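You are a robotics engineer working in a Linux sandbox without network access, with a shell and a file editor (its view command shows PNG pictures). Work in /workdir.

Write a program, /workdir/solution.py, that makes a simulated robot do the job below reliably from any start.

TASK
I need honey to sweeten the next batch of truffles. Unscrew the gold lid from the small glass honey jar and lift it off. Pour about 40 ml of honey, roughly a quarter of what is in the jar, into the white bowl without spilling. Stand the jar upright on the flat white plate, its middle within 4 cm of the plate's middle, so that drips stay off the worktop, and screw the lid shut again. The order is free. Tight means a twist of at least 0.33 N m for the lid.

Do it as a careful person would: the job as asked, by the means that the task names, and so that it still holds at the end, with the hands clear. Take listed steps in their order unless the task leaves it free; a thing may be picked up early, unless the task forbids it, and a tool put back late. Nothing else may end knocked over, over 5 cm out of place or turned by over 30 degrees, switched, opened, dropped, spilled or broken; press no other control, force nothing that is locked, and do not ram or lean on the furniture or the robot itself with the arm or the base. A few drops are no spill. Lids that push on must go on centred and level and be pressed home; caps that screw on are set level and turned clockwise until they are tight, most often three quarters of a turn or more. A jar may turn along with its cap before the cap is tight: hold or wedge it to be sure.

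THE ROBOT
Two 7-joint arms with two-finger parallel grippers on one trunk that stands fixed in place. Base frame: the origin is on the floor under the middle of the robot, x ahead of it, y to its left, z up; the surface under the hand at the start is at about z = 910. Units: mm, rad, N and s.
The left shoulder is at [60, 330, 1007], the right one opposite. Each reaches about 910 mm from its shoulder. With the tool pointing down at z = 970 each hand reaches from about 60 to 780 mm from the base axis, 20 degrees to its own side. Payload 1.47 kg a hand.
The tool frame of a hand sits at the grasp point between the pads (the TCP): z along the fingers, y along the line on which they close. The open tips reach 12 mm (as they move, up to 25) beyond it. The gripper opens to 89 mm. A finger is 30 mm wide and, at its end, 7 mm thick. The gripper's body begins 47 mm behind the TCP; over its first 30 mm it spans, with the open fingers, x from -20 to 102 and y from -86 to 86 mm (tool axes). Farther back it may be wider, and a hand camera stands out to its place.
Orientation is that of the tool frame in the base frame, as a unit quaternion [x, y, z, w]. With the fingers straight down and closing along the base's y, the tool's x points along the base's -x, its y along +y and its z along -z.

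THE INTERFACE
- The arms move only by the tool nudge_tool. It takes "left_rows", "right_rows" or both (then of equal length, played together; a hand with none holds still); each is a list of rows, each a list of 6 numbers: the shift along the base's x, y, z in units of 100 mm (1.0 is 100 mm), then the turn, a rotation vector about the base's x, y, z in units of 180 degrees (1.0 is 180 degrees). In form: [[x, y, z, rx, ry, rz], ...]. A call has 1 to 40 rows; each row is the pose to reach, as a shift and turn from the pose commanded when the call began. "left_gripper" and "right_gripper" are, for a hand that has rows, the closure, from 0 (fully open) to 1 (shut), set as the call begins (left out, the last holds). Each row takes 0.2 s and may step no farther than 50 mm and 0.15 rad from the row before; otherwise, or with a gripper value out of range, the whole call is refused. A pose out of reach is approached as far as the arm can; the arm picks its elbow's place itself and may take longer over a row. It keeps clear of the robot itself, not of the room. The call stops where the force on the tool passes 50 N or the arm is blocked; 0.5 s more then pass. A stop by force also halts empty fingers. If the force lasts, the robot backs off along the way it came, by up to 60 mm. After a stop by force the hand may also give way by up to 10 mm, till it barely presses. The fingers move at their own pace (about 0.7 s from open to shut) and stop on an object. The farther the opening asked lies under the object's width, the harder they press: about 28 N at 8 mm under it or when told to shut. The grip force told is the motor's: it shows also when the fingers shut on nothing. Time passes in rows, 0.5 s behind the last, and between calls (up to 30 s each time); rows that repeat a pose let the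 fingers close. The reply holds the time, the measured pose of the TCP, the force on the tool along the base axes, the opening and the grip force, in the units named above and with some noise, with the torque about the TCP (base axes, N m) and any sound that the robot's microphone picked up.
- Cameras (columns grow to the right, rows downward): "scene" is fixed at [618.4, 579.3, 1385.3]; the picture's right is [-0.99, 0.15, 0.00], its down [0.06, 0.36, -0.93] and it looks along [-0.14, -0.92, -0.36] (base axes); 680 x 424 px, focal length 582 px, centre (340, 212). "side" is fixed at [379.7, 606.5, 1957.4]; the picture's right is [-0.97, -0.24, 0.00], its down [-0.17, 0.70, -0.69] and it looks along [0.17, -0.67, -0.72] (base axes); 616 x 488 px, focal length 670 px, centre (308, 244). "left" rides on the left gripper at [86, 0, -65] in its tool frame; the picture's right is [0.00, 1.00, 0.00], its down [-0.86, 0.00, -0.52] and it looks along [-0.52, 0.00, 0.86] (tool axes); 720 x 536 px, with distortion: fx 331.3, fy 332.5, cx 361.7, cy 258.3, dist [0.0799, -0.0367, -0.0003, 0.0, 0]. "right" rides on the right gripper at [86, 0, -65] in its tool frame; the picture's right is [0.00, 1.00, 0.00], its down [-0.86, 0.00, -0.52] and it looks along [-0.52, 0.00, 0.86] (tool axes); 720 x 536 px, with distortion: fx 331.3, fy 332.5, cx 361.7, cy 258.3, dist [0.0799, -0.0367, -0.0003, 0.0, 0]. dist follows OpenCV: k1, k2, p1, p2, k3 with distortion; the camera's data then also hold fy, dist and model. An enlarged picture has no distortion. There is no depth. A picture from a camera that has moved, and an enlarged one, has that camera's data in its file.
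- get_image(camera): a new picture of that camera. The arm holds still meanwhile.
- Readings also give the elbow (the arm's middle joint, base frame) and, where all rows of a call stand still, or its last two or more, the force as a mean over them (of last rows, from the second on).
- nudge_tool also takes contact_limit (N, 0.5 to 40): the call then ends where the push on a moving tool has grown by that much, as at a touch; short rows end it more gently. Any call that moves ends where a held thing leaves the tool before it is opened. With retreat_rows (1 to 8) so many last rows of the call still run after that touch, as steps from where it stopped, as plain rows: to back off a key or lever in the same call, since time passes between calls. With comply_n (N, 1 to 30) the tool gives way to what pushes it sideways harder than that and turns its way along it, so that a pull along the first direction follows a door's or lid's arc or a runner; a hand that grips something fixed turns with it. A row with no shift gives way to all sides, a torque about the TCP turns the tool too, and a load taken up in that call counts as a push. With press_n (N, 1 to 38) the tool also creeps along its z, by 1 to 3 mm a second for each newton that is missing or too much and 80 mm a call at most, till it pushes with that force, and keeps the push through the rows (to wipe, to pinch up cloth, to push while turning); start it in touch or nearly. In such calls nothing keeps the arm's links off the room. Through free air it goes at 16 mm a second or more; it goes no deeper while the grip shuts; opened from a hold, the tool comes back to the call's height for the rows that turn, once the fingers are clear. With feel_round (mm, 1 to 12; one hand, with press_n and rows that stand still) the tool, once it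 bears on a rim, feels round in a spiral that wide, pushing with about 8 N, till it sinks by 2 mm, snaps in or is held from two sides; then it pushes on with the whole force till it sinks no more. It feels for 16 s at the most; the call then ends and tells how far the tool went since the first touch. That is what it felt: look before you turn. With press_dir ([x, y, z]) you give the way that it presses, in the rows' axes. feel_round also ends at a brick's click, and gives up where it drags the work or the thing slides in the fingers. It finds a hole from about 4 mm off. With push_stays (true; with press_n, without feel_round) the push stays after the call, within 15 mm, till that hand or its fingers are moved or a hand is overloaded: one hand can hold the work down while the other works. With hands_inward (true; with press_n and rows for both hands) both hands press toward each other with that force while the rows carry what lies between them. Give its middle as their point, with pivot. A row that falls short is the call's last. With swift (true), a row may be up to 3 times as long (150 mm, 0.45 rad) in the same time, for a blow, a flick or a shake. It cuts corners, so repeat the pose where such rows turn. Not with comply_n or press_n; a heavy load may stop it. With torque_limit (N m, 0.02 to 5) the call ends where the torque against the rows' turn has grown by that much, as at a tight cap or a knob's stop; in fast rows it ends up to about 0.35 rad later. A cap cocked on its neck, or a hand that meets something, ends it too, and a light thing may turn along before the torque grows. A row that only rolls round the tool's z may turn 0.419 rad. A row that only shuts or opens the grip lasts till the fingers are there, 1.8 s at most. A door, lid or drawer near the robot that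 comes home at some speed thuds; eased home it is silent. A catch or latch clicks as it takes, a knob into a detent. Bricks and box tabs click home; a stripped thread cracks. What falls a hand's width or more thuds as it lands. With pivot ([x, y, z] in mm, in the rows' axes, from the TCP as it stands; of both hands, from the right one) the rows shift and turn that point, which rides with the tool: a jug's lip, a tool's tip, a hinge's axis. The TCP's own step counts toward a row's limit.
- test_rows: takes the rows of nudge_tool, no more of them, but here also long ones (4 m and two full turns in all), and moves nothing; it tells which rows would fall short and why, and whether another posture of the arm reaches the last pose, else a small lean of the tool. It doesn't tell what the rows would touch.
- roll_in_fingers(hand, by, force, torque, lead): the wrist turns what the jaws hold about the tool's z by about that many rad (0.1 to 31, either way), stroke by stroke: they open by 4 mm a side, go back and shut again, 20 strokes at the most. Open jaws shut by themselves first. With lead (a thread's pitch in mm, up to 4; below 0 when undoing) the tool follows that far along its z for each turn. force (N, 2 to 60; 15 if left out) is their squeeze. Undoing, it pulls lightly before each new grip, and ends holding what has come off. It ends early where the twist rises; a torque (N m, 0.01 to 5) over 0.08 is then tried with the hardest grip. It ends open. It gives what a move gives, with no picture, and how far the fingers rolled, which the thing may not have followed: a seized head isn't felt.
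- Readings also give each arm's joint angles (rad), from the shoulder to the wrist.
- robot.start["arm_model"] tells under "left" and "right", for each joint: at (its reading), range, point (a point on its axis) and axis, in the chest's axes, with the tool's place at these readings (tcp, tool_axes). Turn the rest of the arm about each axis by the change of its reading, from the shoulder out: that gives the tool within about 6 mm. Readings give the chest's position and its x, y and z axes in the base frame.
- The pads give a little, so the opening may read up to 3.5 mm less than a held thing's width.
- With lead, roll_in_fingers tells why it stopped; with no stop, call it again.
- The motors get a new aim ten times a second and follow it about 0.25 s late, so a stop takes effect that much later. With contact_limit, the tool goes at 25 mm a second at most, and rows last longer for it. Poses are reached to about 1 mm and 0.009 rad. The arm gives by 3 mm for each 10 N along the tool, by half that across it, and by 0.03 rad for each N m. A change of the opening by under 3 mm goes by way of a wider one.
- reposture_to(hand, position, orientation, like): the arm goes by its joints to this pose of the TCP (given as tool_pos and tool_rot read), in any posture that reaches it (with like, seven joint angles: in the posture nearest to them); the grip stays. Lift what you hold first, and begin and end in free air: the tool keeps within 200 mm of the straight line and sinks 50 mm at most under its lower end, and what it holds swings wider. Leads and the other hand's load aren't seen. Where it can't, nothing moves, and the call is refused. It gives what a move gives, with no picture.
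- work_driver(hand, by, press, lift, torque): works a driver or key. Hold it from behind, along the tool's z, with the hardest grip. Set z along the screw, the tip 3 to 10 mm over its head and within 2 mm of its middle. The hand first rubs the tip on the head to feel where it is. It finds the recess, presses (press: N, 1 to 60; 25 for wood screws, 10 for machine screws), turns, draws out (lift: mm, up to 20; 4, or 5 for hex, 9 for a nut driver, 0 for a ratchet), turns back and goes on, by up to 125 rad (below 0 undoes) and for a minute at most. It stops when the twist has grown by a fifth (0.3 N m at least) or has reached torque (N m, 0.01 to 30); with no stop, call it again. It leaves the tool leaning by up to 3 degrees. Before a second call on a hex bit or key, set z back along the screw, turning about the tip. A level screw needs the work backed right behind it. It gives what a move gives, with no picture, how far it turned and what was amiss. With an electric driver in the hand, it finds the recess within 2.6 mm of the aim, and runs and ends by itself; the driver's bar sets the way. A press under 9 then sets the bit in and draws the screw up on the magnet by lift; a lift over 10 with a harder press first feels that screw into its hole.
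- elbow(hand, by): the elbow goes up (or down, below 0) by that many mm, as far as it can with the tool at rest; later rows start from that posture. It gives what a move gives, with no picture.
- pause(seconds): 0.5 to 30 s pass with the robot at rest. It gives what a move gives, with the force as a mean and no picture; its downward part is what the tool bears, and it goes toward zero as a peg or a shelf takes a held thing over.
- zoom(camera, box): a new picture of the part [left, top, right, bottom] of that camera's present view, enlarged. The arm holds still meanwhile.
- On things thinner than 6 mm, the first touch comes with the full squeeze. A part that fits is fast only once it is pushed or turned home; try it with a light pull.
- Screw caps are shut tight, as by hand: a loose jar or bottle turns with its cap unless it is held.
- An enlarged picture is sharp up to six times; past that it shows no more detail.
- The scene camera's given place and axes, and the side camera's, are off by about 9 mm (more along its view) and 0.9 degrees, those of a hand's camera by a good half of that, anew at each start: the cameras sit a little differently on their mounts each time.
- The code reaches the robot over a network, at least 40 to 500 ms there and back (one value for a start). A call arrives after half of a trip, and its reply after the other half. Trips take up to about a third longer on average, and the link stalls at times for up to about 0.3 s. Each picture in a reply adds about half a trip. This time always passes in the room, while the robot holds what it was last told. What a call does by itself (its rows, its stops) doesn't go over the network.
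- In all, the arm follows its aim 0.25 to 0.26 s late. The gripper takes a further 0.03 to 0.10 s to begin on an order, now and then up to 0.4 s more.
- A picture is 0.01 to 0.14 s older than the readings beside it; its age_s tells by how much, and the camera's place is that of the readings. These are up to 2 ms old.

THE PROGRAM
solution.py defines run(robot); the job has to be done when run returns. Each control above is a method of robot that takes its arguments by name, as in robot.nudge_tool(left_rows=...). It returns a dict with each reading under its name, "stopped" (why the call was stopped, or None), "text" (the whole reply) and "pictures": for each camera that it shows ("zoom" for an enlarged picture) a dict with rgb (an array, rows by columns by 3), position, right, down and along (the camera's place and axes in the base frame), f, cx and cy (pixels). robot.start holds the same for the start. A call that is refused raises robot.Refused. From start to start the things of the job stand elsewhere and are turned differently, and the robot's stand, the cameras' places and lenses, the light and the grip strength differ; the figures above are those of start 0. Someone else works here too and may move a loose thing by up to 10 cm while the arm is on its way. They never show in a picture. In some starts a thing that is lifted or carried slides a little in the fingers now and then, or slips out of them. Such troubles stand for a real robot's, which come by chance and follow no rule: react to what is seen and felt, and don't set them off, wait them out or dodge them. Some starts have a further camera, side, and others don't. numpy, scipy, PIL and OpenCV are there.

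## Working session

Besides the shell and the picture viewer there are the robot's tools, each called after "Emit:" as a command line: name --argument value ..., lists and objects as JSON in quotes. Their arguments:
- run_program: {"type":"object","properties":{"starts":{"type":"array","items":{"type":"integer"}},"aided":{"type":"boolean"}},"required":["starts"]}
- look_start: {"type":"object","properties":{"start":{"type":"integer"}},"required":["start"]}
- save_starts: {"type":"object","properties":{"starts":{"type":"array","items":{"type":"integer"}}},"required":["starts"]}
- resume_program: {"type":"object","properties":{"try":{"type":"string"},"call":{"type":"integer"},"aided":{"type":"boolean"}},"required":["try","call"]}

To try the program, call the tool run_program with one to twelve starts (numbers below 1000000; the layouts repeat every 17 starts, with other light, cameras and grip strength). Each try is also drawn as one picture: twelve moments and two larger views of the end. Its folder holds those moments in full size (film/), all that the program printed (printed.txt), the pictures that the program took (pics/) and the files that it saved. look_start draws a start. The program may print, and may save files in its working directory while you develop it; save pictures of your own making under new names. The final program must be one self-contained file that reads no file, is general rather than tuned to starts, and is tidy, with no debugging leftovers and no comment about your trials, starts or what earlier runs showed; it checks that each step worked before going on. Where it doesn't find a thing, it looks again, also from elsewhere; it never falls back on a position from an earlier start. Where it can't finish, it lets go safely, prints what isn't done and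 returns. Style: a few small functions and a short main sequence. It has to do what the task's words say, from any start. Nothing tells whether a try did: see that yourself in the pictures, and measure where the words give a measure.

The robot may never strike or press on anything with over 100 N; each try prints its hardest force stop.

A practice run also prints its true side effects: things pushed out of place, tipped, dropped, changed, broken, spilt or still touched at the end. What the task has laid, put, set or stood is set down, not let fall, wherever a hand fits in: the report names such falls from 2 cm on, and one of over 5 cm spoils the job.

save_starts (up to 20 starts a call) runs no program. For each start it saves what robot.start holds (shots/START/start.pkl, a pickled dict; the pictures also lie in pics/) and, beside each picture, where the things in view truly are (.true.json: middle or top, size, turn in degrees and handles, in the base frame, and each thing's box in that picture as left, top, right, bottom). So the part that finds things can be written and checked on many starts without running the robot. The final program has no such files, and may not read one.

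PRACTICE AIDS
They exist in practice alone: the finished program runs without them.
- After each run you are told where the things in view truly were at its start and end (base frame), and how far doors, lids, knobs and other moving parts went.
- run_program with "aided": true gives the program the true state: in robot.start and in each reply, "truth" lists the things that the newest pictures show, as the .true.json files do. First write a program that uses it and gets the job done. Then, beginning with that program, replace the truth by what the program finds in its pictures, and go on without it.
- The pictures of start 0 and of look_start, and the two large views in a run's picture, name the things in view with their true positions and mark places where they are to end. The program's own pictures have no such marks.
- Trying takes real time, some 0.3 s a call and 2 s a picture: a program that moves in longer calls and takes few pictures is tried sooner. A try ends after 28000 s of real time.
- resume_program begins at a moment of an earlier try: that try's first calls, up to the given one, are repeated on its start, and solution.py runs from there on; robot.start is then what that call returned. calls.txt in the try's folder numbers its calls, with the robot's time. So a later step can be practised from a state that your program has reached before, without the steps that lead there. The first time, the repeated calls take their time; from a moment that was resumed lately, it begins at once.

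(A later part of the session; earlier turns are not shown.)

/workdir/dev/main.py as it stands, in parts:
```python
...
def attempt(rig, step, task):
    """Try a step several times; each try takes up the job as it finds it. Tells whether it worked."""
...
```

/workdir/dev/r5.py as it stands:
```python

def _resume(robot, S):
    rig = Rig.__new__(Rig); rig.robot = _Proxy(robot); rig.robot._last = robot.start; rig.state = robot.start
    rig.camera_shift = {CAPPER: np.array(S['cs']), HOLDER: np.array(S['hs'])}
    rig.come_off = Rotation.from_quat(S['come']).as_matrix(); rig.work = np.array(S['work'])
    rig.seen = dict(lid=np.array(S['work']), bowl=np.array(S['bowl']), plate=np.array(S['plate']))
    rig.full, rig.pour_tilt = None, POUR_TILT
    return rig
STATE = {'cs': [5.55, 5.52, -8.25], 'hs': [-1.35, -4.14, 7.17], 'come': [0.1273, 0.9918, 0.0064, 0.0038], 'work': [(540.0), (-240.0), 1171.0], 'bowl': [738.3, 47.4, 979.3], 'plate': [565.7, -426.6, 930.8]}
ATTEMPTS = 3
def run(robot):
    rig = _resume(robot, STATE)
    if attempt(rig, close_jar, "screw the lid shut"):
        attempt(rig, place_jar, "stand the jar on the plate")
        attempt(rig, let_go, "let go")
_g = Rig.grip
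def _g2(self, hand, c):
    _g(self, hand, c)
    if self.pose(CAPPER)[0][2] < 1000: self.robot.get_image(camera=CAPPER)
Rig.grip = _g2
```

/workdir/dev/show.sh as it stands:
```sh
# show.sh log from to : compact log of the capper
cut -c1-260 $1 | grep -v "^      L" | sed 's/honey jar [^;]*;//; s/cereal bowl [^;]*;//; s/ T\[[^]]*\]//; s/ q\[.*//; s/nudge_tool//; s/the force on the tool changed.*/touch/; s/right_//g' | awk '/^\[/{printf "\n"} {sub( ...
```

```bash
cd /workdir; for s in 120 121 126 129; do echo == $s; grep "jar_mouth\|'left'} honey" runs/041_start$s/log.txt | cut -c1-110; done; bash dev/show.sh runs/041_start121/log.txt 125 246 | grep -v "^\[1[4-7]" | cut -c1-200; grep -n "'right'} honey" runs/041_start121/log.txt | cut -c1-100 | awk 'NR%4==0' | tail -18
```

```text
== 120
[44] tNone get_image {'camera': 'left'} honey jar [518.0, -180.0, 1120.0] tilt 0 yaw 90.0; cereal bowl [694.0,
   # jar_mouth (array([ 520.1, -179.4, 1180.1]), np.float64(0.10660677155421716))
[45] tNone get_image {'camera': 'left'} honey jar [518.0, -180.0, 1120.0] tilt 0 yaw 90.0; cereal bowl [694.0,
   # jar_mouth (array([ 518.3, -179.1, 1179.8]), np.float64(-0.09652418901276931))
[99] tNone get_image {'camera': 'left'} honey jar [520.0, -179.0, 1115.0] tilt 11 yaw 89.0; cereal bowl [694.0
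   # jar_mouth (array([ 517.8, -169.7, 1173. ]), np.float64(-9.605335798779162))
[101] tNone get_image {'camera': 'left'} honey jar [519.0, -180.0, 1114.0] tilt 2 yaw 90.0; cereal bowl [694.0
   # jar_mouth (array([ 518.2, -178.9, 1172.8]), np.float64(-1.0855838608961892))
[117] tNone get_image {'camera': 'left'} honey jar [520.0, -180.0, 1111.0] tilt 1 yaw 90.0; cereal bowl [694.0
   # jar_mouth (array([ 520. , -180.3, 1169.7]), np.float64(-0.06411400577872102))
== 121
[42] tNone get_image {'camera': 'left'} honey jar [539.0, -299.0, 1121.0] tilt 0 yaw -60.0; cereal bowl [399.0
   # jar_mouth (array([ 538.9, -303.6, 1177.1]), np.float64(1.2762545403969094))
[43] tNone get_image {'camera': 'left'} honey jar [539.0, -299.0, 1121.0] tilt 0 yaw -60.0; cereal bowl [399.0
   # jar_mouth (array([ 540. , -298.2, 1180.1]), np.float64(1.0965702641823378))
[97] tNone get_image {'camera': 'left'} honey jar [539.0, -294.0, 1115.0] tilt 0 yaw -60.0; cereal bowl [399.0
   # jar_mouth (array([ 540.4, -292.3, 1173.8]), np.float64(0.45173769093351074))
[110] tNone get_image {'camera': 'left'} honey jar [540.0, -293.0, 1113.0] tilt 1 yaw -60.0; cereal bowl [399.
   # jar_mouth (array([ 541.1, -290.9, 1172.3]), np.float64(0.40823199511189906))
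== 126
[44] tNone get_image {'camera': 'left'} honey jar [518.0, -202.0, 1119.0] tilt 0 yaw -69.0; cereal bowl [626.0
   # jar_mouth (array([ 513.4, -207.1, 1175.3]), np.float64(0.7517421351369119))
[45] tNone get_image {'camera': 'left'} honey jar [518.0, -202.0, 1119.0] tilt 0 yaw -69.0; cereal bowl [626.0
   # jar_mouth (array([ 518.8, -200.8, 1178.1]), np.float64(0.829204828736219))
[101] tNone get_image {'camera': 'left'} honey jar [519.0, -195.0, 1115.0] tilt 0 yaw -60.0; cereal bowl [626.
   # jar_mouth (array([ 520.5, -194.4, 1173.7]), np.float64(0.6025333580139787))
[114] tNone get_image {'camera': 'left'} honey jar [521.0, -195.0, 1112.0] tilt 0 yaw -60.0; cereal bowl [626.
   # jar_mouth (array([ 522.4, -194.4, 1170.7]), np.float64(0.747189520752389))
== 129
[45] tNone get_image {'camera': 'left'} honey jar [522.0, -200.0, 1119.0] tilt 0 yaw 115.0; cereal bowl [480.0
   # jar_mouth (array([ 526.3, -200.3, 1180.5]), np.float64(0.805647935236716))
[46] tNone get_image {'camera': 'left'} honey jar [522.0, -200.0, 1119.0] tilt 0 yaw 115.0; cereal bowl [480.0
   # jar_mouth (array([ 522.1, -200.1, 1178.9]), np.float64(0.7804147981930718))
[100] tNone get_image {'camera': 'left'} honey jar [522.0, -200.0, 1120.0] tilt 0 yaw 116.0; cereal bowl [480.
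   # jar_mouth (array([ 521.5, -200.2, 1178.8]), np.float64(0.13615701604960284))
[116] tNone get_image {'camera': 'left'} honey jar [523.0, -199.0, 1117.0] tilt 1 yaw 116.0; cereal bowl [480.
   # jar_mouth (array([ 522.9, -198.4, 1175.6]), np.float64(0.09814824309178594))
[125] t314.1  {'left_rows': 11} R p[535.6, -293.8, 1171.9] F[0.4, 0.4, -0.1] w59.1 g27.8
[126] t320.0  {'rows': 8, 'contact_limit': 8} R p[536.0, -293.2, 1062.3] F[-0.5, 0.0, 0.1] w59.1 g28.0
[127] t328.6  {'rows': 14, 'contact_limit': 4} R p[650.1, -128.4, 1058.2] F[-0.5, -0.1, 0.7] w59.1 g27.8 # carry None
[128] tNone get_image {'camera': 'right'}   lid [654.0, -127.0, 1046.0] tilt 0 yaw -14.0; # fit_round plate [ 655.1 -127.1  927.3] match 0.00
[129] t331.1  {'rows': 8} R p[649.8, -129.9, 1171.3] F[0.5, 0.3, 0.4] w59.1 g27.2
[130] t333.1  {'rows': 4} R p[518.2, -173.0, 1179.1] F[-0.3, -0.9, -0.5] w0.0 g22.4 heard: thud stopped in row 4 (right hand): the held thing left the tool; the commanded pose is now the measured one 
[131] t335.3  {'rows': 1, 'gripper': 0} R p[518.1, -173.1, 1178.0] F[-0.18, 0.19, -0.07] w88.6 g0.0
[132] t336.4  {'rows': 3} R p[483.1, -185.0, 1242.1] F[0.0, -0.6, 0.1] w88.6 g0.1
[133] t337.6  {'rows': 3} R p[519.1, -172.9, 1149.2] F[-0.9, -0.3, 0.1] w88.6 g0.1
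[134] tNone get_image {'camera': 'right'}   lid [566.0, -310.0, 945.0] tilt 90 yaw -1.0; # fit_round lid [425.5  18.8 979.5] match 0.51 # fit_round lid [ 566.9 -268.4 1009. ] match 0.24 # fit_round li
[135] t339.0  {'rows': 2} R p[563.1, -175.9, 1132.0] F[-0.2, 0.1, -0.3] w88.6 g0.2
[136] tNone get_image {'camera': 'right'}   lid [566.0, -310.0, 945.0] tilt 90 yaw -1.0; # fit_round lid [436.2  10.7 985.4] match 0.50 # fit_round lid [ 438.6   14.1 1009.2] match 0.17 # fit_round li
[137] t340.6  {'rows': 3} R p[513.9, -114.2, 1141.3] F[0.2, -0.6, -1.1] w88.6 g0.0
[138] tNone get_image {'camera': 'right'}   lid [566.0, -310.0, 945.0] tilt 90 yaw -1.0; # fit_round lid [411.9  41.5 956.3] match 0.68 # fit_round lid [ 566.4 -306.3  954.2] match 0.43 # fit_round li
[139] t342.4  {'rows': 4} R p[521.3, -234.3, 1153.6] F[-0.3, 0.9, 0.2] w88.6 g0.0
[180] tNone get_image {'camera': 'right'}   lid [563.0, -304.0, 943.0] tilt 91 yaw 0.0; # fit_round lid [437.1   6.9 985.9] match 0.43 # fit_round lid [ 441.7   20.  1008.4] match 0.00 # fit_round lid
[181] t399.9  {'rows': 7} R p[361.1, -126.4, 1183.9] F[0.1, 0.1, 0.1] w89.1 g0.0
[182] tNone get_image {'camera': 'right'}   lid [563.0, -304.0, 943.0] tilt 91 yaw 0.0; # fit_round lid [402.6  34.9 973.9] match 0.76 # fit_round lid [ 561.5 -291.4  959.5] match 0.31 # fit_round lid
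[183] t402.6  {'rows': 8} R p[368.9, -399.3, 1188.1] F[1.1, 0.1, -0.1] w89.1 g0.0
[184] tNone get_image {'camera': 'right'}   lid [563.0, -304.0, 943.0] tilt 91 yaw 0.0; # fit_round lid [ 257.   43. 1009.] match 0.00 # fit_round lid [ 401. -662. 1009.] match 0.00 # fit_round lid [ 
[185] t406.8  {'rows': 13} R p[541.1, -12.2, 1128.6] F[0.3, -0.4, -0.5] w89.1 g0.0
[186] tNone get_image {'camera': 'right'}   lid [563.0, -304.0, 943.0] tilt 91 yaw 0.0; # fit_round lid [ 444.3   42.6 1008.5] match 0.00 # fit_round lid [ 452.5    3.2 1009.5] match 0.00 # fit_round 
[187] t408.7  {'rows': 1, 'gripper': 0} R p[541.5, -11.4, 1128.4] F[0.01, 0.08, 0.11] w89.1 g0.1
[188] t409.9  {'rows': 3} R p[500.7, -38.8, 1184.7] F[-0.1, -0.4, -0.1] w89.1 g0.0
[189] t411.5  {'rows': 5} R p[518.3, -172.9, 1149.1] F[0.0, -0.3, 0.1] w89.1 g0.2
[190] tNone get_image {'camera': 'right'}   lid [563.0, -304.0, 943.0] tilt 91 yaw 0.0; # fit_round lid [427.1  16.1 982.7] match 0.54 # fit_round lid [ 562.8 -263.8 1008.3] match 0.31 # fit_round lid
[191] t412.9  {'rows': 2} R p[563.5, -175.9, 1131.7] F[0.7, 0.1, 0.4] w89.1 g0.0
[192] tNone get_image {'camera': 'right'}   lid [563.0, -304.0, 943.0] tilt 91 yaw 0.0; # fit_round lid [436.   11.2 985.2] match 0.51 # fit_round lid [ 442.    22.8 1008.2] match 0.00 # fit_round lid
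[193] t414.5  {'rows': 3} R p[514.2, -114.0, 1141.5] F[-0.2, 0.0, 0.3] w89.1 g0.0
[194] tNone get_image {'camera': 'right'}   lid [563.0, -304.0, 943.0] tilt 91 yaw 0.0; # fit_round lid [412.4  40.4 958.2] match 0.67 # fit_round lid [ 563.2 -294.4  959.4] match 0.38 # fit_round lid
[195] t416.4  {'rows': 4} R p[522.3, -234.6, 1154.2] F[0.2, -0.2, -0.2] w89.1 g0.1
[196] tNone get_image {'camera': 'right'}   lid [563.0, -304.0, 943.0] tilt 91 yaw 0.0; # fit_round lid [431.    0.1 987.9] match 0.54 # fit_round lid [ 564.  -271.8 1009.6] match 0.21 # fit_round lid
[197] t417.7  {'rows': 2} R p[469.6, -264.6, 1172.5] F[-0.3, 0.4, 0.8] w89.1 g0.1
[198] tNone get_image {'camera': 'right'}   lid [563.0, -304.0, 943.0] tilt 91 yaw 0.0; # fit_round lid [423.5  -4.1 988.4] match 0.54 # fit_round lid [ 557.7 -276.6 1004.6] match 0.18 # fit_round lid
[199] t419.9  {'rows': 6} R p[454.2, -84.4, 1157.8] F[0.6, -0.1, -0.6] w89.1 g0.0
[200] tNone get_image {'camera': 'right'}   lid [563.0, -304.0, 943.0] tilt 91 yaw 0.0; # fit_round lid [412.1  38.1 973.5] match 0.78 # fit_round lid [ 563.7 -296.9  957.5] match 0.39 # fit_round lid
[201] t423.0  {'rows': 11} R p[432.3, -449.1, 1177.0] F[-0.2, -0.7, -0.3] w89.1 g0.0
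[202] tNone get_image {'camera': 'right'}   lid [563.0, -304.0, 943.0] tilt 91 yaw 0.0; # fit_round lid [ 555.3 -305.   983.5] match 0.35 # fit_round lid [ 553.5 -344.7 1009. ] match 0.19 # fit_round 
[203] t425.8  {'rows': 9} R p[564.1, -192.2, 1133.3] F[0.3, -0.2, 0.9] w89.1 g0.1
[204] tNone get_image {'camera': 'right'}   lid [563.0, -304.0, 943.0] tilt 91 yaw 0.0; # fit_round lid [436.7   7.4 985.5] match 0.46 # fit_round lid [ 455.   19. 1009.] match 0.00 # fit_round lid [ 
[205] t428.1  {'rows': 7} R p[359.8, -127.8, 1184.0] F[-0.2, -0.2, -1.2] w89.1 g0.2
[206] tNone get_image {'camera': 'right'}   lid [563.0, -304.0, 943.0] tilt 91 yaw 0.0; # fit_round lid [402.3  34.8 974.4] match 0.75 # fit_round lid [ 559.5 -287.6  964.7] match 0.25 # fit_round lid
[207] t430.6  {'rows': 8} R p[371.0, -398.3, 1188.8] F[0.4, 0.1, -0.1] w89.1 g0.1
[208] tNone get_image {'camera': 'right'}   lid [563.0, -304.0, 943.0] tilt 91 yaw 0.0; # fit_round lid [ 545. -302. 1009.] match 0.00 # fit_round lid [ 260.   40. 1009.] match 0.00 # fit_round lid [ 
[209] t434.3  {'rows': 13} R p[539.9, -10.9, 1126.5] F[-0.2, -0.6, -0.4] w89.1 g0.1
[210] tNone get_image {'camera': 'right'}   lid [563.0, -304.0, 943.0] tilt 91 yaw 0.0; # fit_round lid [ 446.   37. 1009.] match 0.00 # fit_round lid [ 454.6    4.5 1009.6] match 0.00 # fit_round lid
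[211] t436.2  {'rows': 5} R p[517.6, -174.2, 1149.2] F[0.6, -1.1, -0.9] w89.1 g0.1
[212] tNone get_image {'camera': 'right'}   lid [563.0, -304.0, 943.0] tilt 91 yaw 0.0; # locate_fallen (array([ 563., -317.,  945.]), 85)
[213] t438.7  {'rows': 5} R p[498.0, -317.5, 1180.1] F[1.1, 0.5, 0.1] w89.1 g0.0
[214] tNone get_image {'camera': 'right'}   lid [563.0, -304.0, 943.0] tilt 91 yaw 0.0; # locate_fallen (array([ 563., -302.,  945.]), 90)
[215] t442.7  {'rows': 12} R p[563.2, -307.1, 1047.0] F[-0.7, 0.0, -0.2] w89.1 g0.0
[216] t447.0  {'rows': 16, 'contact_limit': 8} R p[563.0, -306.2, 953.5] F[0.5, 0.3, 0.9] w89.1 g0.1
[217] t448.2  {'rows': 1, 'gripper': 0.362} R p[563.0, -306.1, 954.5] F[-0.38, -0.18, 1.42] w59.5 g5.6
[218] t455.0  {'rows': 30, 'contact_limit': 15} R p[563.5, -179.1, 1013.9] F[0.9, -1.9, 3.0] w58.7 g3.4
[219] t456.6  {'rows': 1, 'gripper': 0} R p[564.0, -179.0, 1013.8] F[0.21, -0.07, -0.52] w88.8 g0.1
[220] t457.8  {'rows': 3} R p[563.2, -179.6, 1085.5] F[0.2, -0.1, 0.2] w88.8 g0.0 # stand_up None
[221] t461.3  {'rows': 14} R p[518.3, -172.3, 1148.7] F[-0.6, 0.0, 0.0] w88.8 g0.0
[222] tNone get_image {'camera': 'right'}   lid [564.0, -181.0, 1002.0] tilt 0 yaw 14.0; # fit_round lid [ 564.7 -180.9 1009.1] match 0.86 # fit_round lid [426.7  16.7 982. ] match 0.54 # fit_round li
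[223] t462.8  {'rows': 3} R p[536.3, -189.6, 1058.9] F[-0.3, 0.5, 0.3] w88.8 g0.1
[224] tNone get_image {'camera': 'right'}   lid [564.0, -181.0, 1002.0] tilt 0 yaw 14.0; # fit_round lid [ 564.9 -180.5 1007.5] match 0.96
[225] t465.8  {'rows': 9, 'contact_limit': 10} R p[560.3, -181.6, 1012.3] F[-1.3, 0.1, 0.9] w88.8 g0.1
[226] tNone get_image {'camera': 'right'}   lid [564.0, -181.0, 1002.0] tilt 0 yaw 14.0; # fit_round lid [ 564.5 -181.  1008.4] match 0.67
[227] t467.8  {'rows': 1, 'gripper': 1} R p[560.4, -181.9, 1012.3] F[-0.13, 0.13, 0.15] w59.0 g27.7 # pick_jar None
[228] t470.3  {'rows': 4, 'contact_limit': 8} R p[559.5, -182.1, 1060.9] F[0.3, 0.2, -3.0] w59.0 g27.2
[229] t475.1  {'rows': 8, 'contact_limit': 4} R p[651.7, -128.5, 1058.1] F[0.4, 0.1, -2.9] w59.0 g28.0 # carry None
[230] tNone get_image {'camera': 'right'}   lid [655.0, -127.0, 1048.0] tilt 1 yaw 17.0; # fit_round plate [ 655.1 -127.1  927.3] match 0.00
[231] t478.4  {'rows': 8} R p[650.8, -128.4, 1171.4] F[-0.6, 0.6, -3.0] w59.0 g27.5
[232] t480.7  {'rows': 5} R p[519.4, -173.8, 1177.8] F[0.4, 0.4, -4.1] w59.0 g27.0
[233] tNone get_image {'camera': 'right'}   lid [523.0, -173.0, 1168.0] tilt 1 yaw 17.0; # fit_round plate [ 723.9 -167.6  926.6] match 1.00 # fit_round plate [364.4 105.4 906.1] match 0.38 # fit_roun
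[234] t486.4  {'rows': 8, 'contact_limit': 8} R p[519.1, -174.3, 1059.2] F[0.3, -0.6, -2.9] w59.0 g26.9
[235] t495.0  {'rows': 14, 'contact_limit': 4} R p[718.8, -168.0, 1058.9] F[0.2, 0.3, -2.8] w59.0 g27.5 # carry None
[236] tNone get_image {'camera': 'right'}   lid [722.0, -167.0, 1049.0] tilt 1 yaw 12.0; # fit_round plate [ 722.9 -167.8  929.8] match 0.62
[237] t499.1  {'rows': 32, 'contact_limit': 4} R p[719.1, -167.8, 1018.8] F[0.6, 0.3, -1.7] w59.0 g27.7 stopped in row 17 (right hand): touch
[238] t500.3  {'rows': 1, 'gripper': 0} R p[719.0, -167.9, 1018.9] F[-0.05, -0.24, -0.33] w88.3 g0.1
[239] t501.7  {'rows': 3} R p[683.1, -177.5, 1084.6] F[-0.1, -0.1, -0.7] w88.3 g0.1
[240] t503.2  {'rows': 4} R p[562.1, -205.5, 1135.1] F[-0.3, -0.4, 1.2] w88.3 g0.0
[241] tNone get_image {'camera': 'right'}   lid [721.0, -167.0, 1009.0] tilt 0 yaw 12.0; # fit_round lid [ 724.8 -165.5 1008.7] match 0.79 # fit_round lid [436.6   4.4 985.9] match 0.32 # fit_round li
[242] t504.4  {'rows': 1} R p[567.8, -206.7, 1132.9] F[-0.3, 0.2, 0.4] w88.3 g0.0
[243] tNone get_image {'camera': 'right'}   lid [721.0, -167.0, 1009.0] tilt 0 yaw 12.0; # fit_round plate [ 723.5 -167.4  927.6] match 1.00 # fit_round plate [452. -50. 930.] match 0.00 # fit_round p
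[244] t505.5  {'rows': 1, 'gripper': 0} R p[567.7, -206.6, 1132.5] F[0.08, -0.05, 0.08] w88.3 g0.2
[245] t506.7  {'rows': 3} R p[522.1, -218.5, 1191.4] F[0.4, -0.2, 0.7] w88.3 g0.1 # STEP let_go done
88:[20] tNone get_image {'camera': 'right'} honey jar [402.0, -87.0, 958.0] tilt 0 yaw -39.0; cereal
131:[33] tNone get_image {'camera': 'right'} honey jar [539.0, -300.0, 1121.0] tilt 0 yaw -60.0; cer
245:[54] tNone get_image {'camera': 'right'} honey jar [276.0, 100.0, 1088.0] tilt 55 yaw -87.0; cer
305:[74] tNone get_image {'camera': 'right'} honey jar [346.0, 52.0, 1082.0] tilt 67 yaw -83.0; cere
337:[86] tNone get_image {'camera': 'right'} honey jar [348.0, 52.0, 1082.0] tilt 74 yaw -85.0; cere
416:[105] tNone get_image {'camera': 'right'} honey jar [540.0, -294.0, 1114.0] tilt 0 yaw -60.0; ce
516:[128] tNone get_image {'camera': 'right'} honey jar [654.0, -127.0, 1001.0] tilt 0 yaw -60.0; ce
560:[140] tNone get_image {'camera': 'right'} honey jar [566.0, -265.0, 945.0] tilt 90 yaw -1.0; cer
592:[148] tNone get_image {'camera': 'right'} honey jar [566.0, -265.0, 945.0] tilt 90 yaw -1.0; cer
624:[156] tNone get_image {'camera': 'right'} honey jar [566.0, -265.0, 945.0] tilt 90 yaw -1.0; cer
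670:[170] tNone get_image {'camera': 'right'} honey jar [563.0, -259.0, 944.0] tilt 91 yaw 1.0; cere
702:[178] tNone get_image {'camera': 'right'} honey jar [563.0, -259.0, 944.0] tilt 91 yaw 1.0; cere
734:[186] tNone get_image {'camera': 'right'} honey jar [563.0, -259.0, 944.0] tilt 91 yaw 1.0; cere
774:[196] tNone get_image {'camera': 'right'} honey jar [563.0, -259.0, 944.0] tilt 91 yaw 1.0; cere
806:[204] tNone get_image {'camera': 'right'} honey jar [563.0, -259.0, 944.0] tilt 91 yaw 1.0; cere
838:[212] tNone get_image {'camera': 'right'} honey jar [563.0, -259.0, 944.0] tilt 91 yaw 1.0; cere
880:[226] tNone get_image {'camera': 'right'} honey jar [564.0, -181.0, 958.0] tilt 0 yaw -32.0; cer
929:[241] tNone get_image {'camera': 'right'} honey jar [721.0, -167.0, 964.0] tilt 0 yaw -33.0; cer
```

View /workdir/runs/041_start121/film.png

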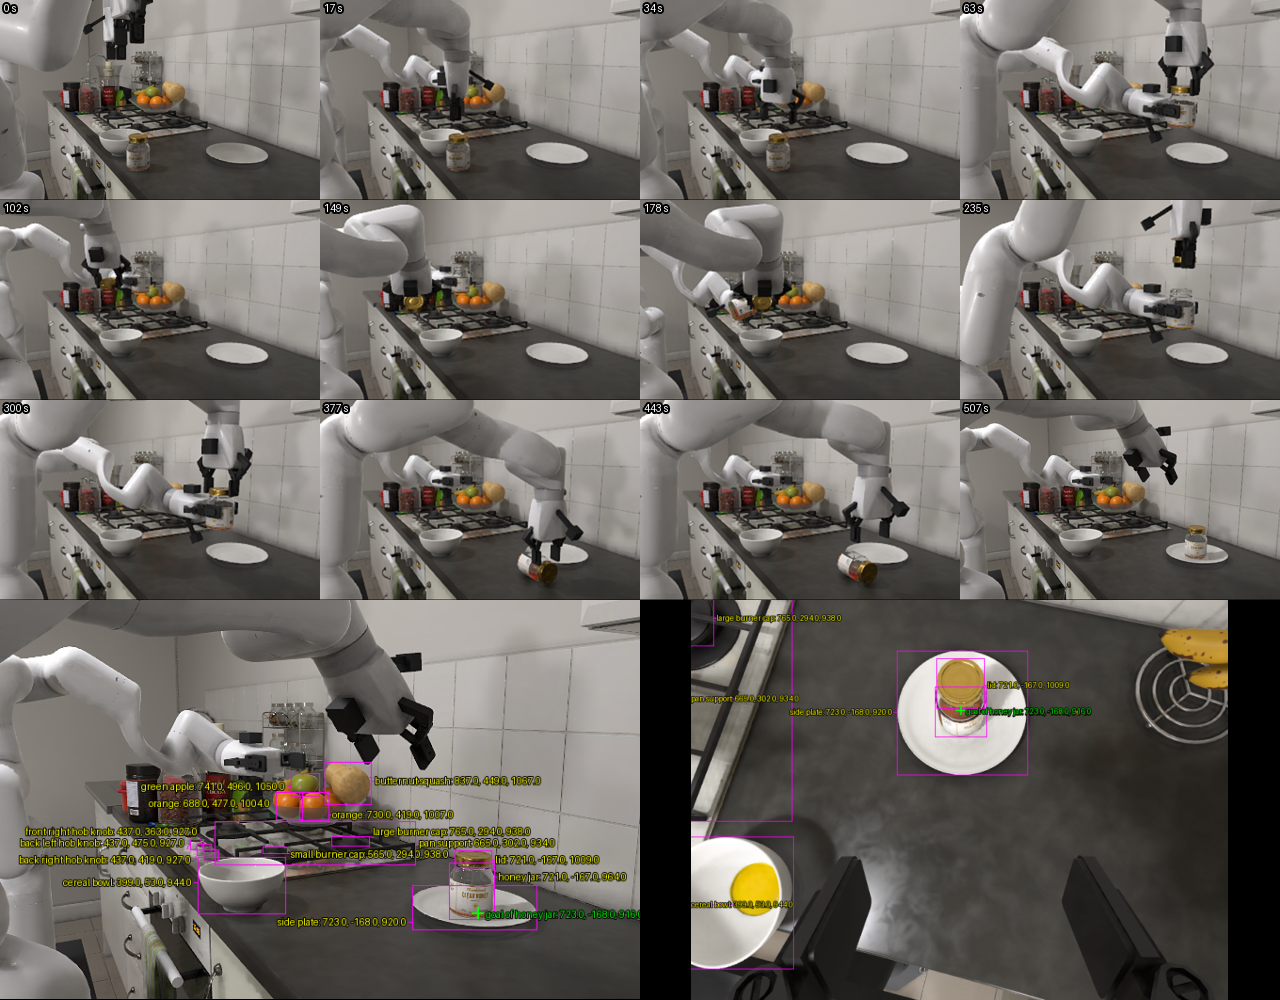

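```bash
cd /workdir && bash dev/show.sh runs/041_start121/log.txt 155 167 | cut -c1-220; grep -n "get_image" runs/041_start121/log.txt | grep "\[15[4-9]\|\[16" | cut -c1-230; grep "jar_mouth\|'left'} honey" runs/040_start120/log.txt | head -3 | cut -c1-100;  grep "'right'} honey" runs/041_start120/log.txt | cut -c1-100 | sed -n 14,32p
```

```text
[155] t362.4  {'rows': 5} R p[517.8, -174.1, 1149.2] F[0.1, 0.5, -0.3] w88.6 g0.0
[156] tNone get_image {'camera': 'right'}   lid [566.0, -310.0, 945.0] tilt 90 yaw -1.0; # locate_fallen (array([ 566., -323.,  945.]), 85)
[157] t365.1  {'rows': 5} R p[500.9, -322.8, 1179.6] F[0.5, 0.2, -0.3] w88.6 g0.1
[158] tNone get_image {'camera': 'right'}   lid [566.0, -310.0, 945.0] tilt 90 yaw -1.0; # locate_fallen (array([ 566., -308.,  945.]), 90)
[159] t369.2  {'rows': 12} R p[566.2, -312.2, 1044.6] F[0.8, 0.6, -0.3] w88.6 g0.0
[160] t373.4  {'rows': 15, 'contact_limit': 8} R p[565.9, -312.8, 955.1] F[-0.7, 0.1, -0.5] w88.6 g0.1
[161] t374.6  {'rows': 1, 'gripper': 0.362} R p[565.8, -312.7, 955.1] F[-0.07, 0.16, -0.01] w59.3 g4.9
[162] t377.1  {'rows': 30, 'contact_limit': 15} R p[566.4, -290.7, 988.2] F[1.0, 0.5, 0.0] w56.8 g0.0 stopped in row 9 (right hand): the held thing left the tool; the commanded pose is now the measured one
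[163] t378.3  {'rows': 1, 'gripper': 0} R p[566.4, -291.1, 988.0] F[-0.37, -0.25, 0.09] w89.1 g0.1
[164] t379.4  {'rows': 3} R p[566.0, -291.8, 1063.2] F[0.4, 0.6, -0.8] w89.1 g0.0 # stand_up None
[165] t383.3  {'rows': 15} R p[519.2, -172.8, 1149.0] F[-0.4, -0.7, -0.6] w89.1 g0.1
[166] tNone get_image {'camera': 'right'}   lid [563.0, -304.0, 943.0] tilt 91 yaw 0.0; # fit_round lid [427.5  15.5 983.4] match 0.53 # fit_round lid [ 563.6 -294.   955.1] match 0.35 # fit_round lid [ 561.9 -301.9 1008
[167] t384.7  {'rows': 2} R p[563.7, -177.0, 1131.9] F[-0.7, -0.6, 0.9] w89.1 g0.0
616:[154] tNone get_image {'camera': 'right'} honey jar [566.0, -265.0, 945.0] tilt 90 yaw -1.0; cereal bowl [399.0, 53.0, 944.0] tilt 0 yaw 91.0; lid [566.0, -310.0, 945.0] tilt 90 yaw -1.0;
624:[156] tNone get_image {'camera': 'right'} honey jar [566.0, -265.0, 945.0] tilt 90 yaw -1.0; cereal bowl [399.0, 53.0, 944.0] tilt 0 yaw 91.0; lid [566.0, -310.0, 945.0] tilt 90 yaw -1.0;
629:[158] tNone get_image {'camera': 'right'} honey jar [566.0, -265.0, 945.0] tilt 90 yaw -1.0; cereal bowl [399.0, 53.0, 944.0] tilt 0 yaw 91.0; lid [566.0, -310.0, 945.0] tilt 90 yaw -1.0;
654:[166] tNone get_image {'camera': 'right'} honey jar [563.0, -259.0, 944.0] tilt 91 yaw 1.0; cereal bowl [399.0, 53.0, 944.0] tilt 0 yaw 91.0; lid [563.0, -304.0, 943.0] tilt 91 yaw 0.0;
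662:[168] tNone get_image {'camera': 'right'} honey jar [563.0, -259.0, 944.0] tilt 91 yaw 1.0; cereal bowl [399.0, 53.0, 944.0] tilt 0 yaw 91.0; lid [563.0, -304.0, 943.0] tilt 91 yaw 0.0;
[44] tNone get_image {'camera': 'left'} honey jar [519.0, -180.0, 1120.0] tilt 1 yaw 90.0; cereal bo
   # jar_mouth (array([ 520. , -179.3, 1181.1]), np.float64(-0.3053252745064811))
[45] tNone get_image {'camera': 'left'} honey jar [519.0, -180.0, 1120.0] tilt 1 yaw 90.0; cereal bo
[40] tNone get_image {'camera': 'right'} honey jar [518.0, -180.0, 1120.0] tilt 1 yaw 90.0; cereal b
[43] tNone get_image {'camera': 'right'} honey jar [518.0, -180.0, 1120.0] tilt 0 yaw 90.0; cereal b
[49] tNone get_image {'camera': 'right'} honey jar [519.0, 150.0, 1157.0] tilt 0 yaw 90.0; cereal bo
[56] tNone get_image {'camera': 'right'} honey jar [661.0, -108.0, 1086.0] tilt 55 yaw 110.0; cereal
[64] tNone get_image {'camera': 'right'} honey jar [521.0, 151.0, 1150.0] tilt 8 yaw 89.0; cereal bo
[70] tNone get_image {'camera': 'right'} honey jar [640.0, -165.0, 1084.0] tilt 56 yaw 113.0; cereal
[73] tNone get_image {'camera': 'right'} honey jar [640.0, -167.0, 1080.0] tilt 65 yaw 116.0; cereal
[76] tNone get_image {'camera': 'right'} honey jar [640.0, -166.0, 1079.0] tilt 67 yaw 116.0; cereal
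[79] tNone get_image {'camera': 'right'} honey jar [639.0, -166.0, 1079.0] tilt 70 yaw 117.0; cereal
[82] tNone get_image {'camera': 'right'} honey jar [640.0, -165.0, 1080.0] tilt 71 yaw 118.0; cereal
[85] tNone get_image {'camera': 'right'} honey jar [640.0, -166.0, 1080.0] tilt 73 yaw 118.0; cereal
[88] tNone get_image {'camera': 'right'} honey jar [640.0, -165.0, 1080.0] tilt 74 yaw 119.0; cereal
[102] tNone get_image {'camera': 'right'} honey jar [519.0, -179.0, 1113.0] tilt 2 yaw 90.0; cereal 
[104] tNone get_image {'camera': 'right'} honey jar [519.0, -179.0, 1113.0] tilt 2 yaw 90.0; cereal 
[110] tNone get_image {'camera': 'right'} honey jar [520.0, -179.0, 1112.0] tilt 2 yaw 90.0; cereal 
[112] tNone get_image {'camera': 'right'} honey jar [520.0, -179.0, 1112.0] tilt 2 yaw 90.0; cereal 
[116] tNone get_image {'camera': 'right'} honey jar [520.0, -180.0, 1111.0] tilt 1 yaw 90.0; cereal 
[120] tNone get_image {'camera': 'right'} honey jar [520.0, -181.0, 1112.0] tilt 1 yaw 89.0; cereal 
[127] tNone get_image {'camera': 'right'} honey jar [521.0, -181.0, 1113.0] tilt 1 yaw 89.0; cereal 
```

```bash
cd /workdir && python dev/rebuild.py runs/040_start126; grep -n "locate bowl\|locate plate\|clear_spot" runs/040_start126/log.txt | head; sed -n 134,140p runs/040_start126/calls.txt | cut -c1-150
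```

```text
STATE = {'cs': [6.22, -2.8, -3.61], 'hs': [-3.28, 7.97, -4.26], 'come': [0.1302, 0.9915, -0.0022, -0.0058], 'work': [np.float64(520.0), np.float64(-200.0), 1171.0], 'bowl': [627.6, -334.5, 979.3], 'plate': [441.4, -592.7, 931.2]}
8:   # locate bowl [ 630.6 -330.3  975.6]
12:   # locate plate [ 445.9 -588.8  926.6]
59:   # locate bowl [ 627.6 -334.5  979.3]
67:   # locate plate [ 441.4 -592.8  931.1]
128:   # clear_spot [ 520. -200. 1171.]
164:   # clear_spot [ 520. -200. 1171.]
203:   # clear_spot [ 520. -200. 1171.]
265:   # locate bowl [ 627.5 -334.8  979.1]
314:   # locate bowl None
322:   # locate bowl [ 627.7 -334.9  979.4]
134 343.0 s roll_in_fingers
135 344.6 s nudge_tool
136 346.0 s nudge_tool
137 350.8 s nudge_tool
138 351.8 s nudge_tool
139 352.1 s get_image
140 353.5 s nudge_tool
```

```bash
cd /workdir && (cat dev/main.py dev/dbg.py; sed -n 1,8p dev/r5.py; cat <<'EOF'
STATE = {'cs': [6.22, -2.8, -3.61], 'hs': [-3.28, 7.97, -4.26], 'come': [0.1302, 0.9915, -0.0022, -0.0058], 'work': [520.0, -200.0, 1171.0], 'bowl': [627.6, -334.5, 979.3], 'plate': [441.4, -592.7, 931.2]}
ATTEMPTS = 3
def run(robot):
    rig = _resume(robot, STATE)
    if attempt(rig, close_jar, "screw the lid shut"):
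        attempt(rig, place_jar, "stand the jar on the plate")
        attempt(rig, let_go, "let go")
EOF
) > solution.py
```

```text
(no output)
```

Emit:
resume_program --try "040_start126" --call 138 --aided true

```text
start 126: the program ran to its end; ended at 457 s after 44 calls; force stops 0; side effects: honey jar is still touched; picture: runs/042_start126/film.png
truly, at the start (base frame, mm): honey jar middle [335.0, -434.0, 958.0], turned -105.0 degrees; cereal bowl middle [626.0, -335.0, 944.0], turned -116.0 degrees; side plate top [440.0, -592.0, 916.0], turned -90.0 degrees; lid middle [335.0, -434.0, 1002.0], turned -105.0 degrees; spark button middle [385.0, 199.0, 920.0], slid to -0.0 (shut 0.0, open 3.0); small burner cap middle [515.0, 194.0, 938.0], turned -90.0 degrees; front right hob knob middle [387.0, 263.0, 927.0], turned to 0.0 degrees (shut 0.0, open 160.0); food processor dial middle [48.0, -629.0, 981.0], turned to 0.0 degrees (shut 0.0, open 60.0); side plate middle [440.0, -592.0, 920.0], turned -90.0 degrees; back right hob knob middle [387.0, 319.0, 927.0], turned to 0.0 degrees (shut 0.0, open 160.0); pan support middle [615.0, 202.0, 934.0], turned -90.0 degrees
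truly, at the end (base frame, mm): honey jar middle [519.0, -196.0, 1123.0], turned -38.0 degrees; cereal bowl middle [626.0, -335.0, 944.0], turned -116.0 degrees; side plate top [440.0, -592.0, 916.0], turned -90.0 degrees; lid middle [520.0, -200.0, 1170.0], turned -125.0 degrees; wire masher middle [825.0, -478.0, 1328.0], turned -90.0 degrees; small burner cap middle [515.0, 194.0, 938.0], turned -90.0 degrees; side plate middle [440.0, -592.0, 920.0], turned -90.0 degrees; pan support middle [615.0, 202.0, 934.0], turned -90.0 degrees
truly, parts that move: spark button slides from 0 (shut) to 3 (open) mm: -0 at the start, -0 to -0 on the way, -0 at the end; front right hob knob turns from 0 (shut) to 160 (open) degrees: 0 at the start, 0 to 0 on the way, 0 at the end; food processor dial turns from 0 (shut) to 60 (open) degrees: 0 at the start, 0 to 0 on the way, 0 at the end; back right hob knob turns from 0 (shut) to 160 (open) degrees: 0 at the start, 0 to 0 on the way, 0 at the end; back left hob knob turns from 0 (shut) to 160 (open) degrees: 0 at the start, 0 to 0 on the way, 0 at the end; walnut jar lid turns from 0 (shut) to 150 (open) degrees: -0 at the start, -0 to -0 on the way, -0 at the end; raisin jar lid turns from 0 (shut) to 150 (open) degrees: -0 at the start, -0 to -0 on the way, -0 at the end
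[17] retry close_jar: the lid did not come off
[34] retry close_jar: the lid did not come off
[44] retry close_jar: the jar is not seen at the hand
Not done: screw the lid shut (the jar is not seen at the hand)
```

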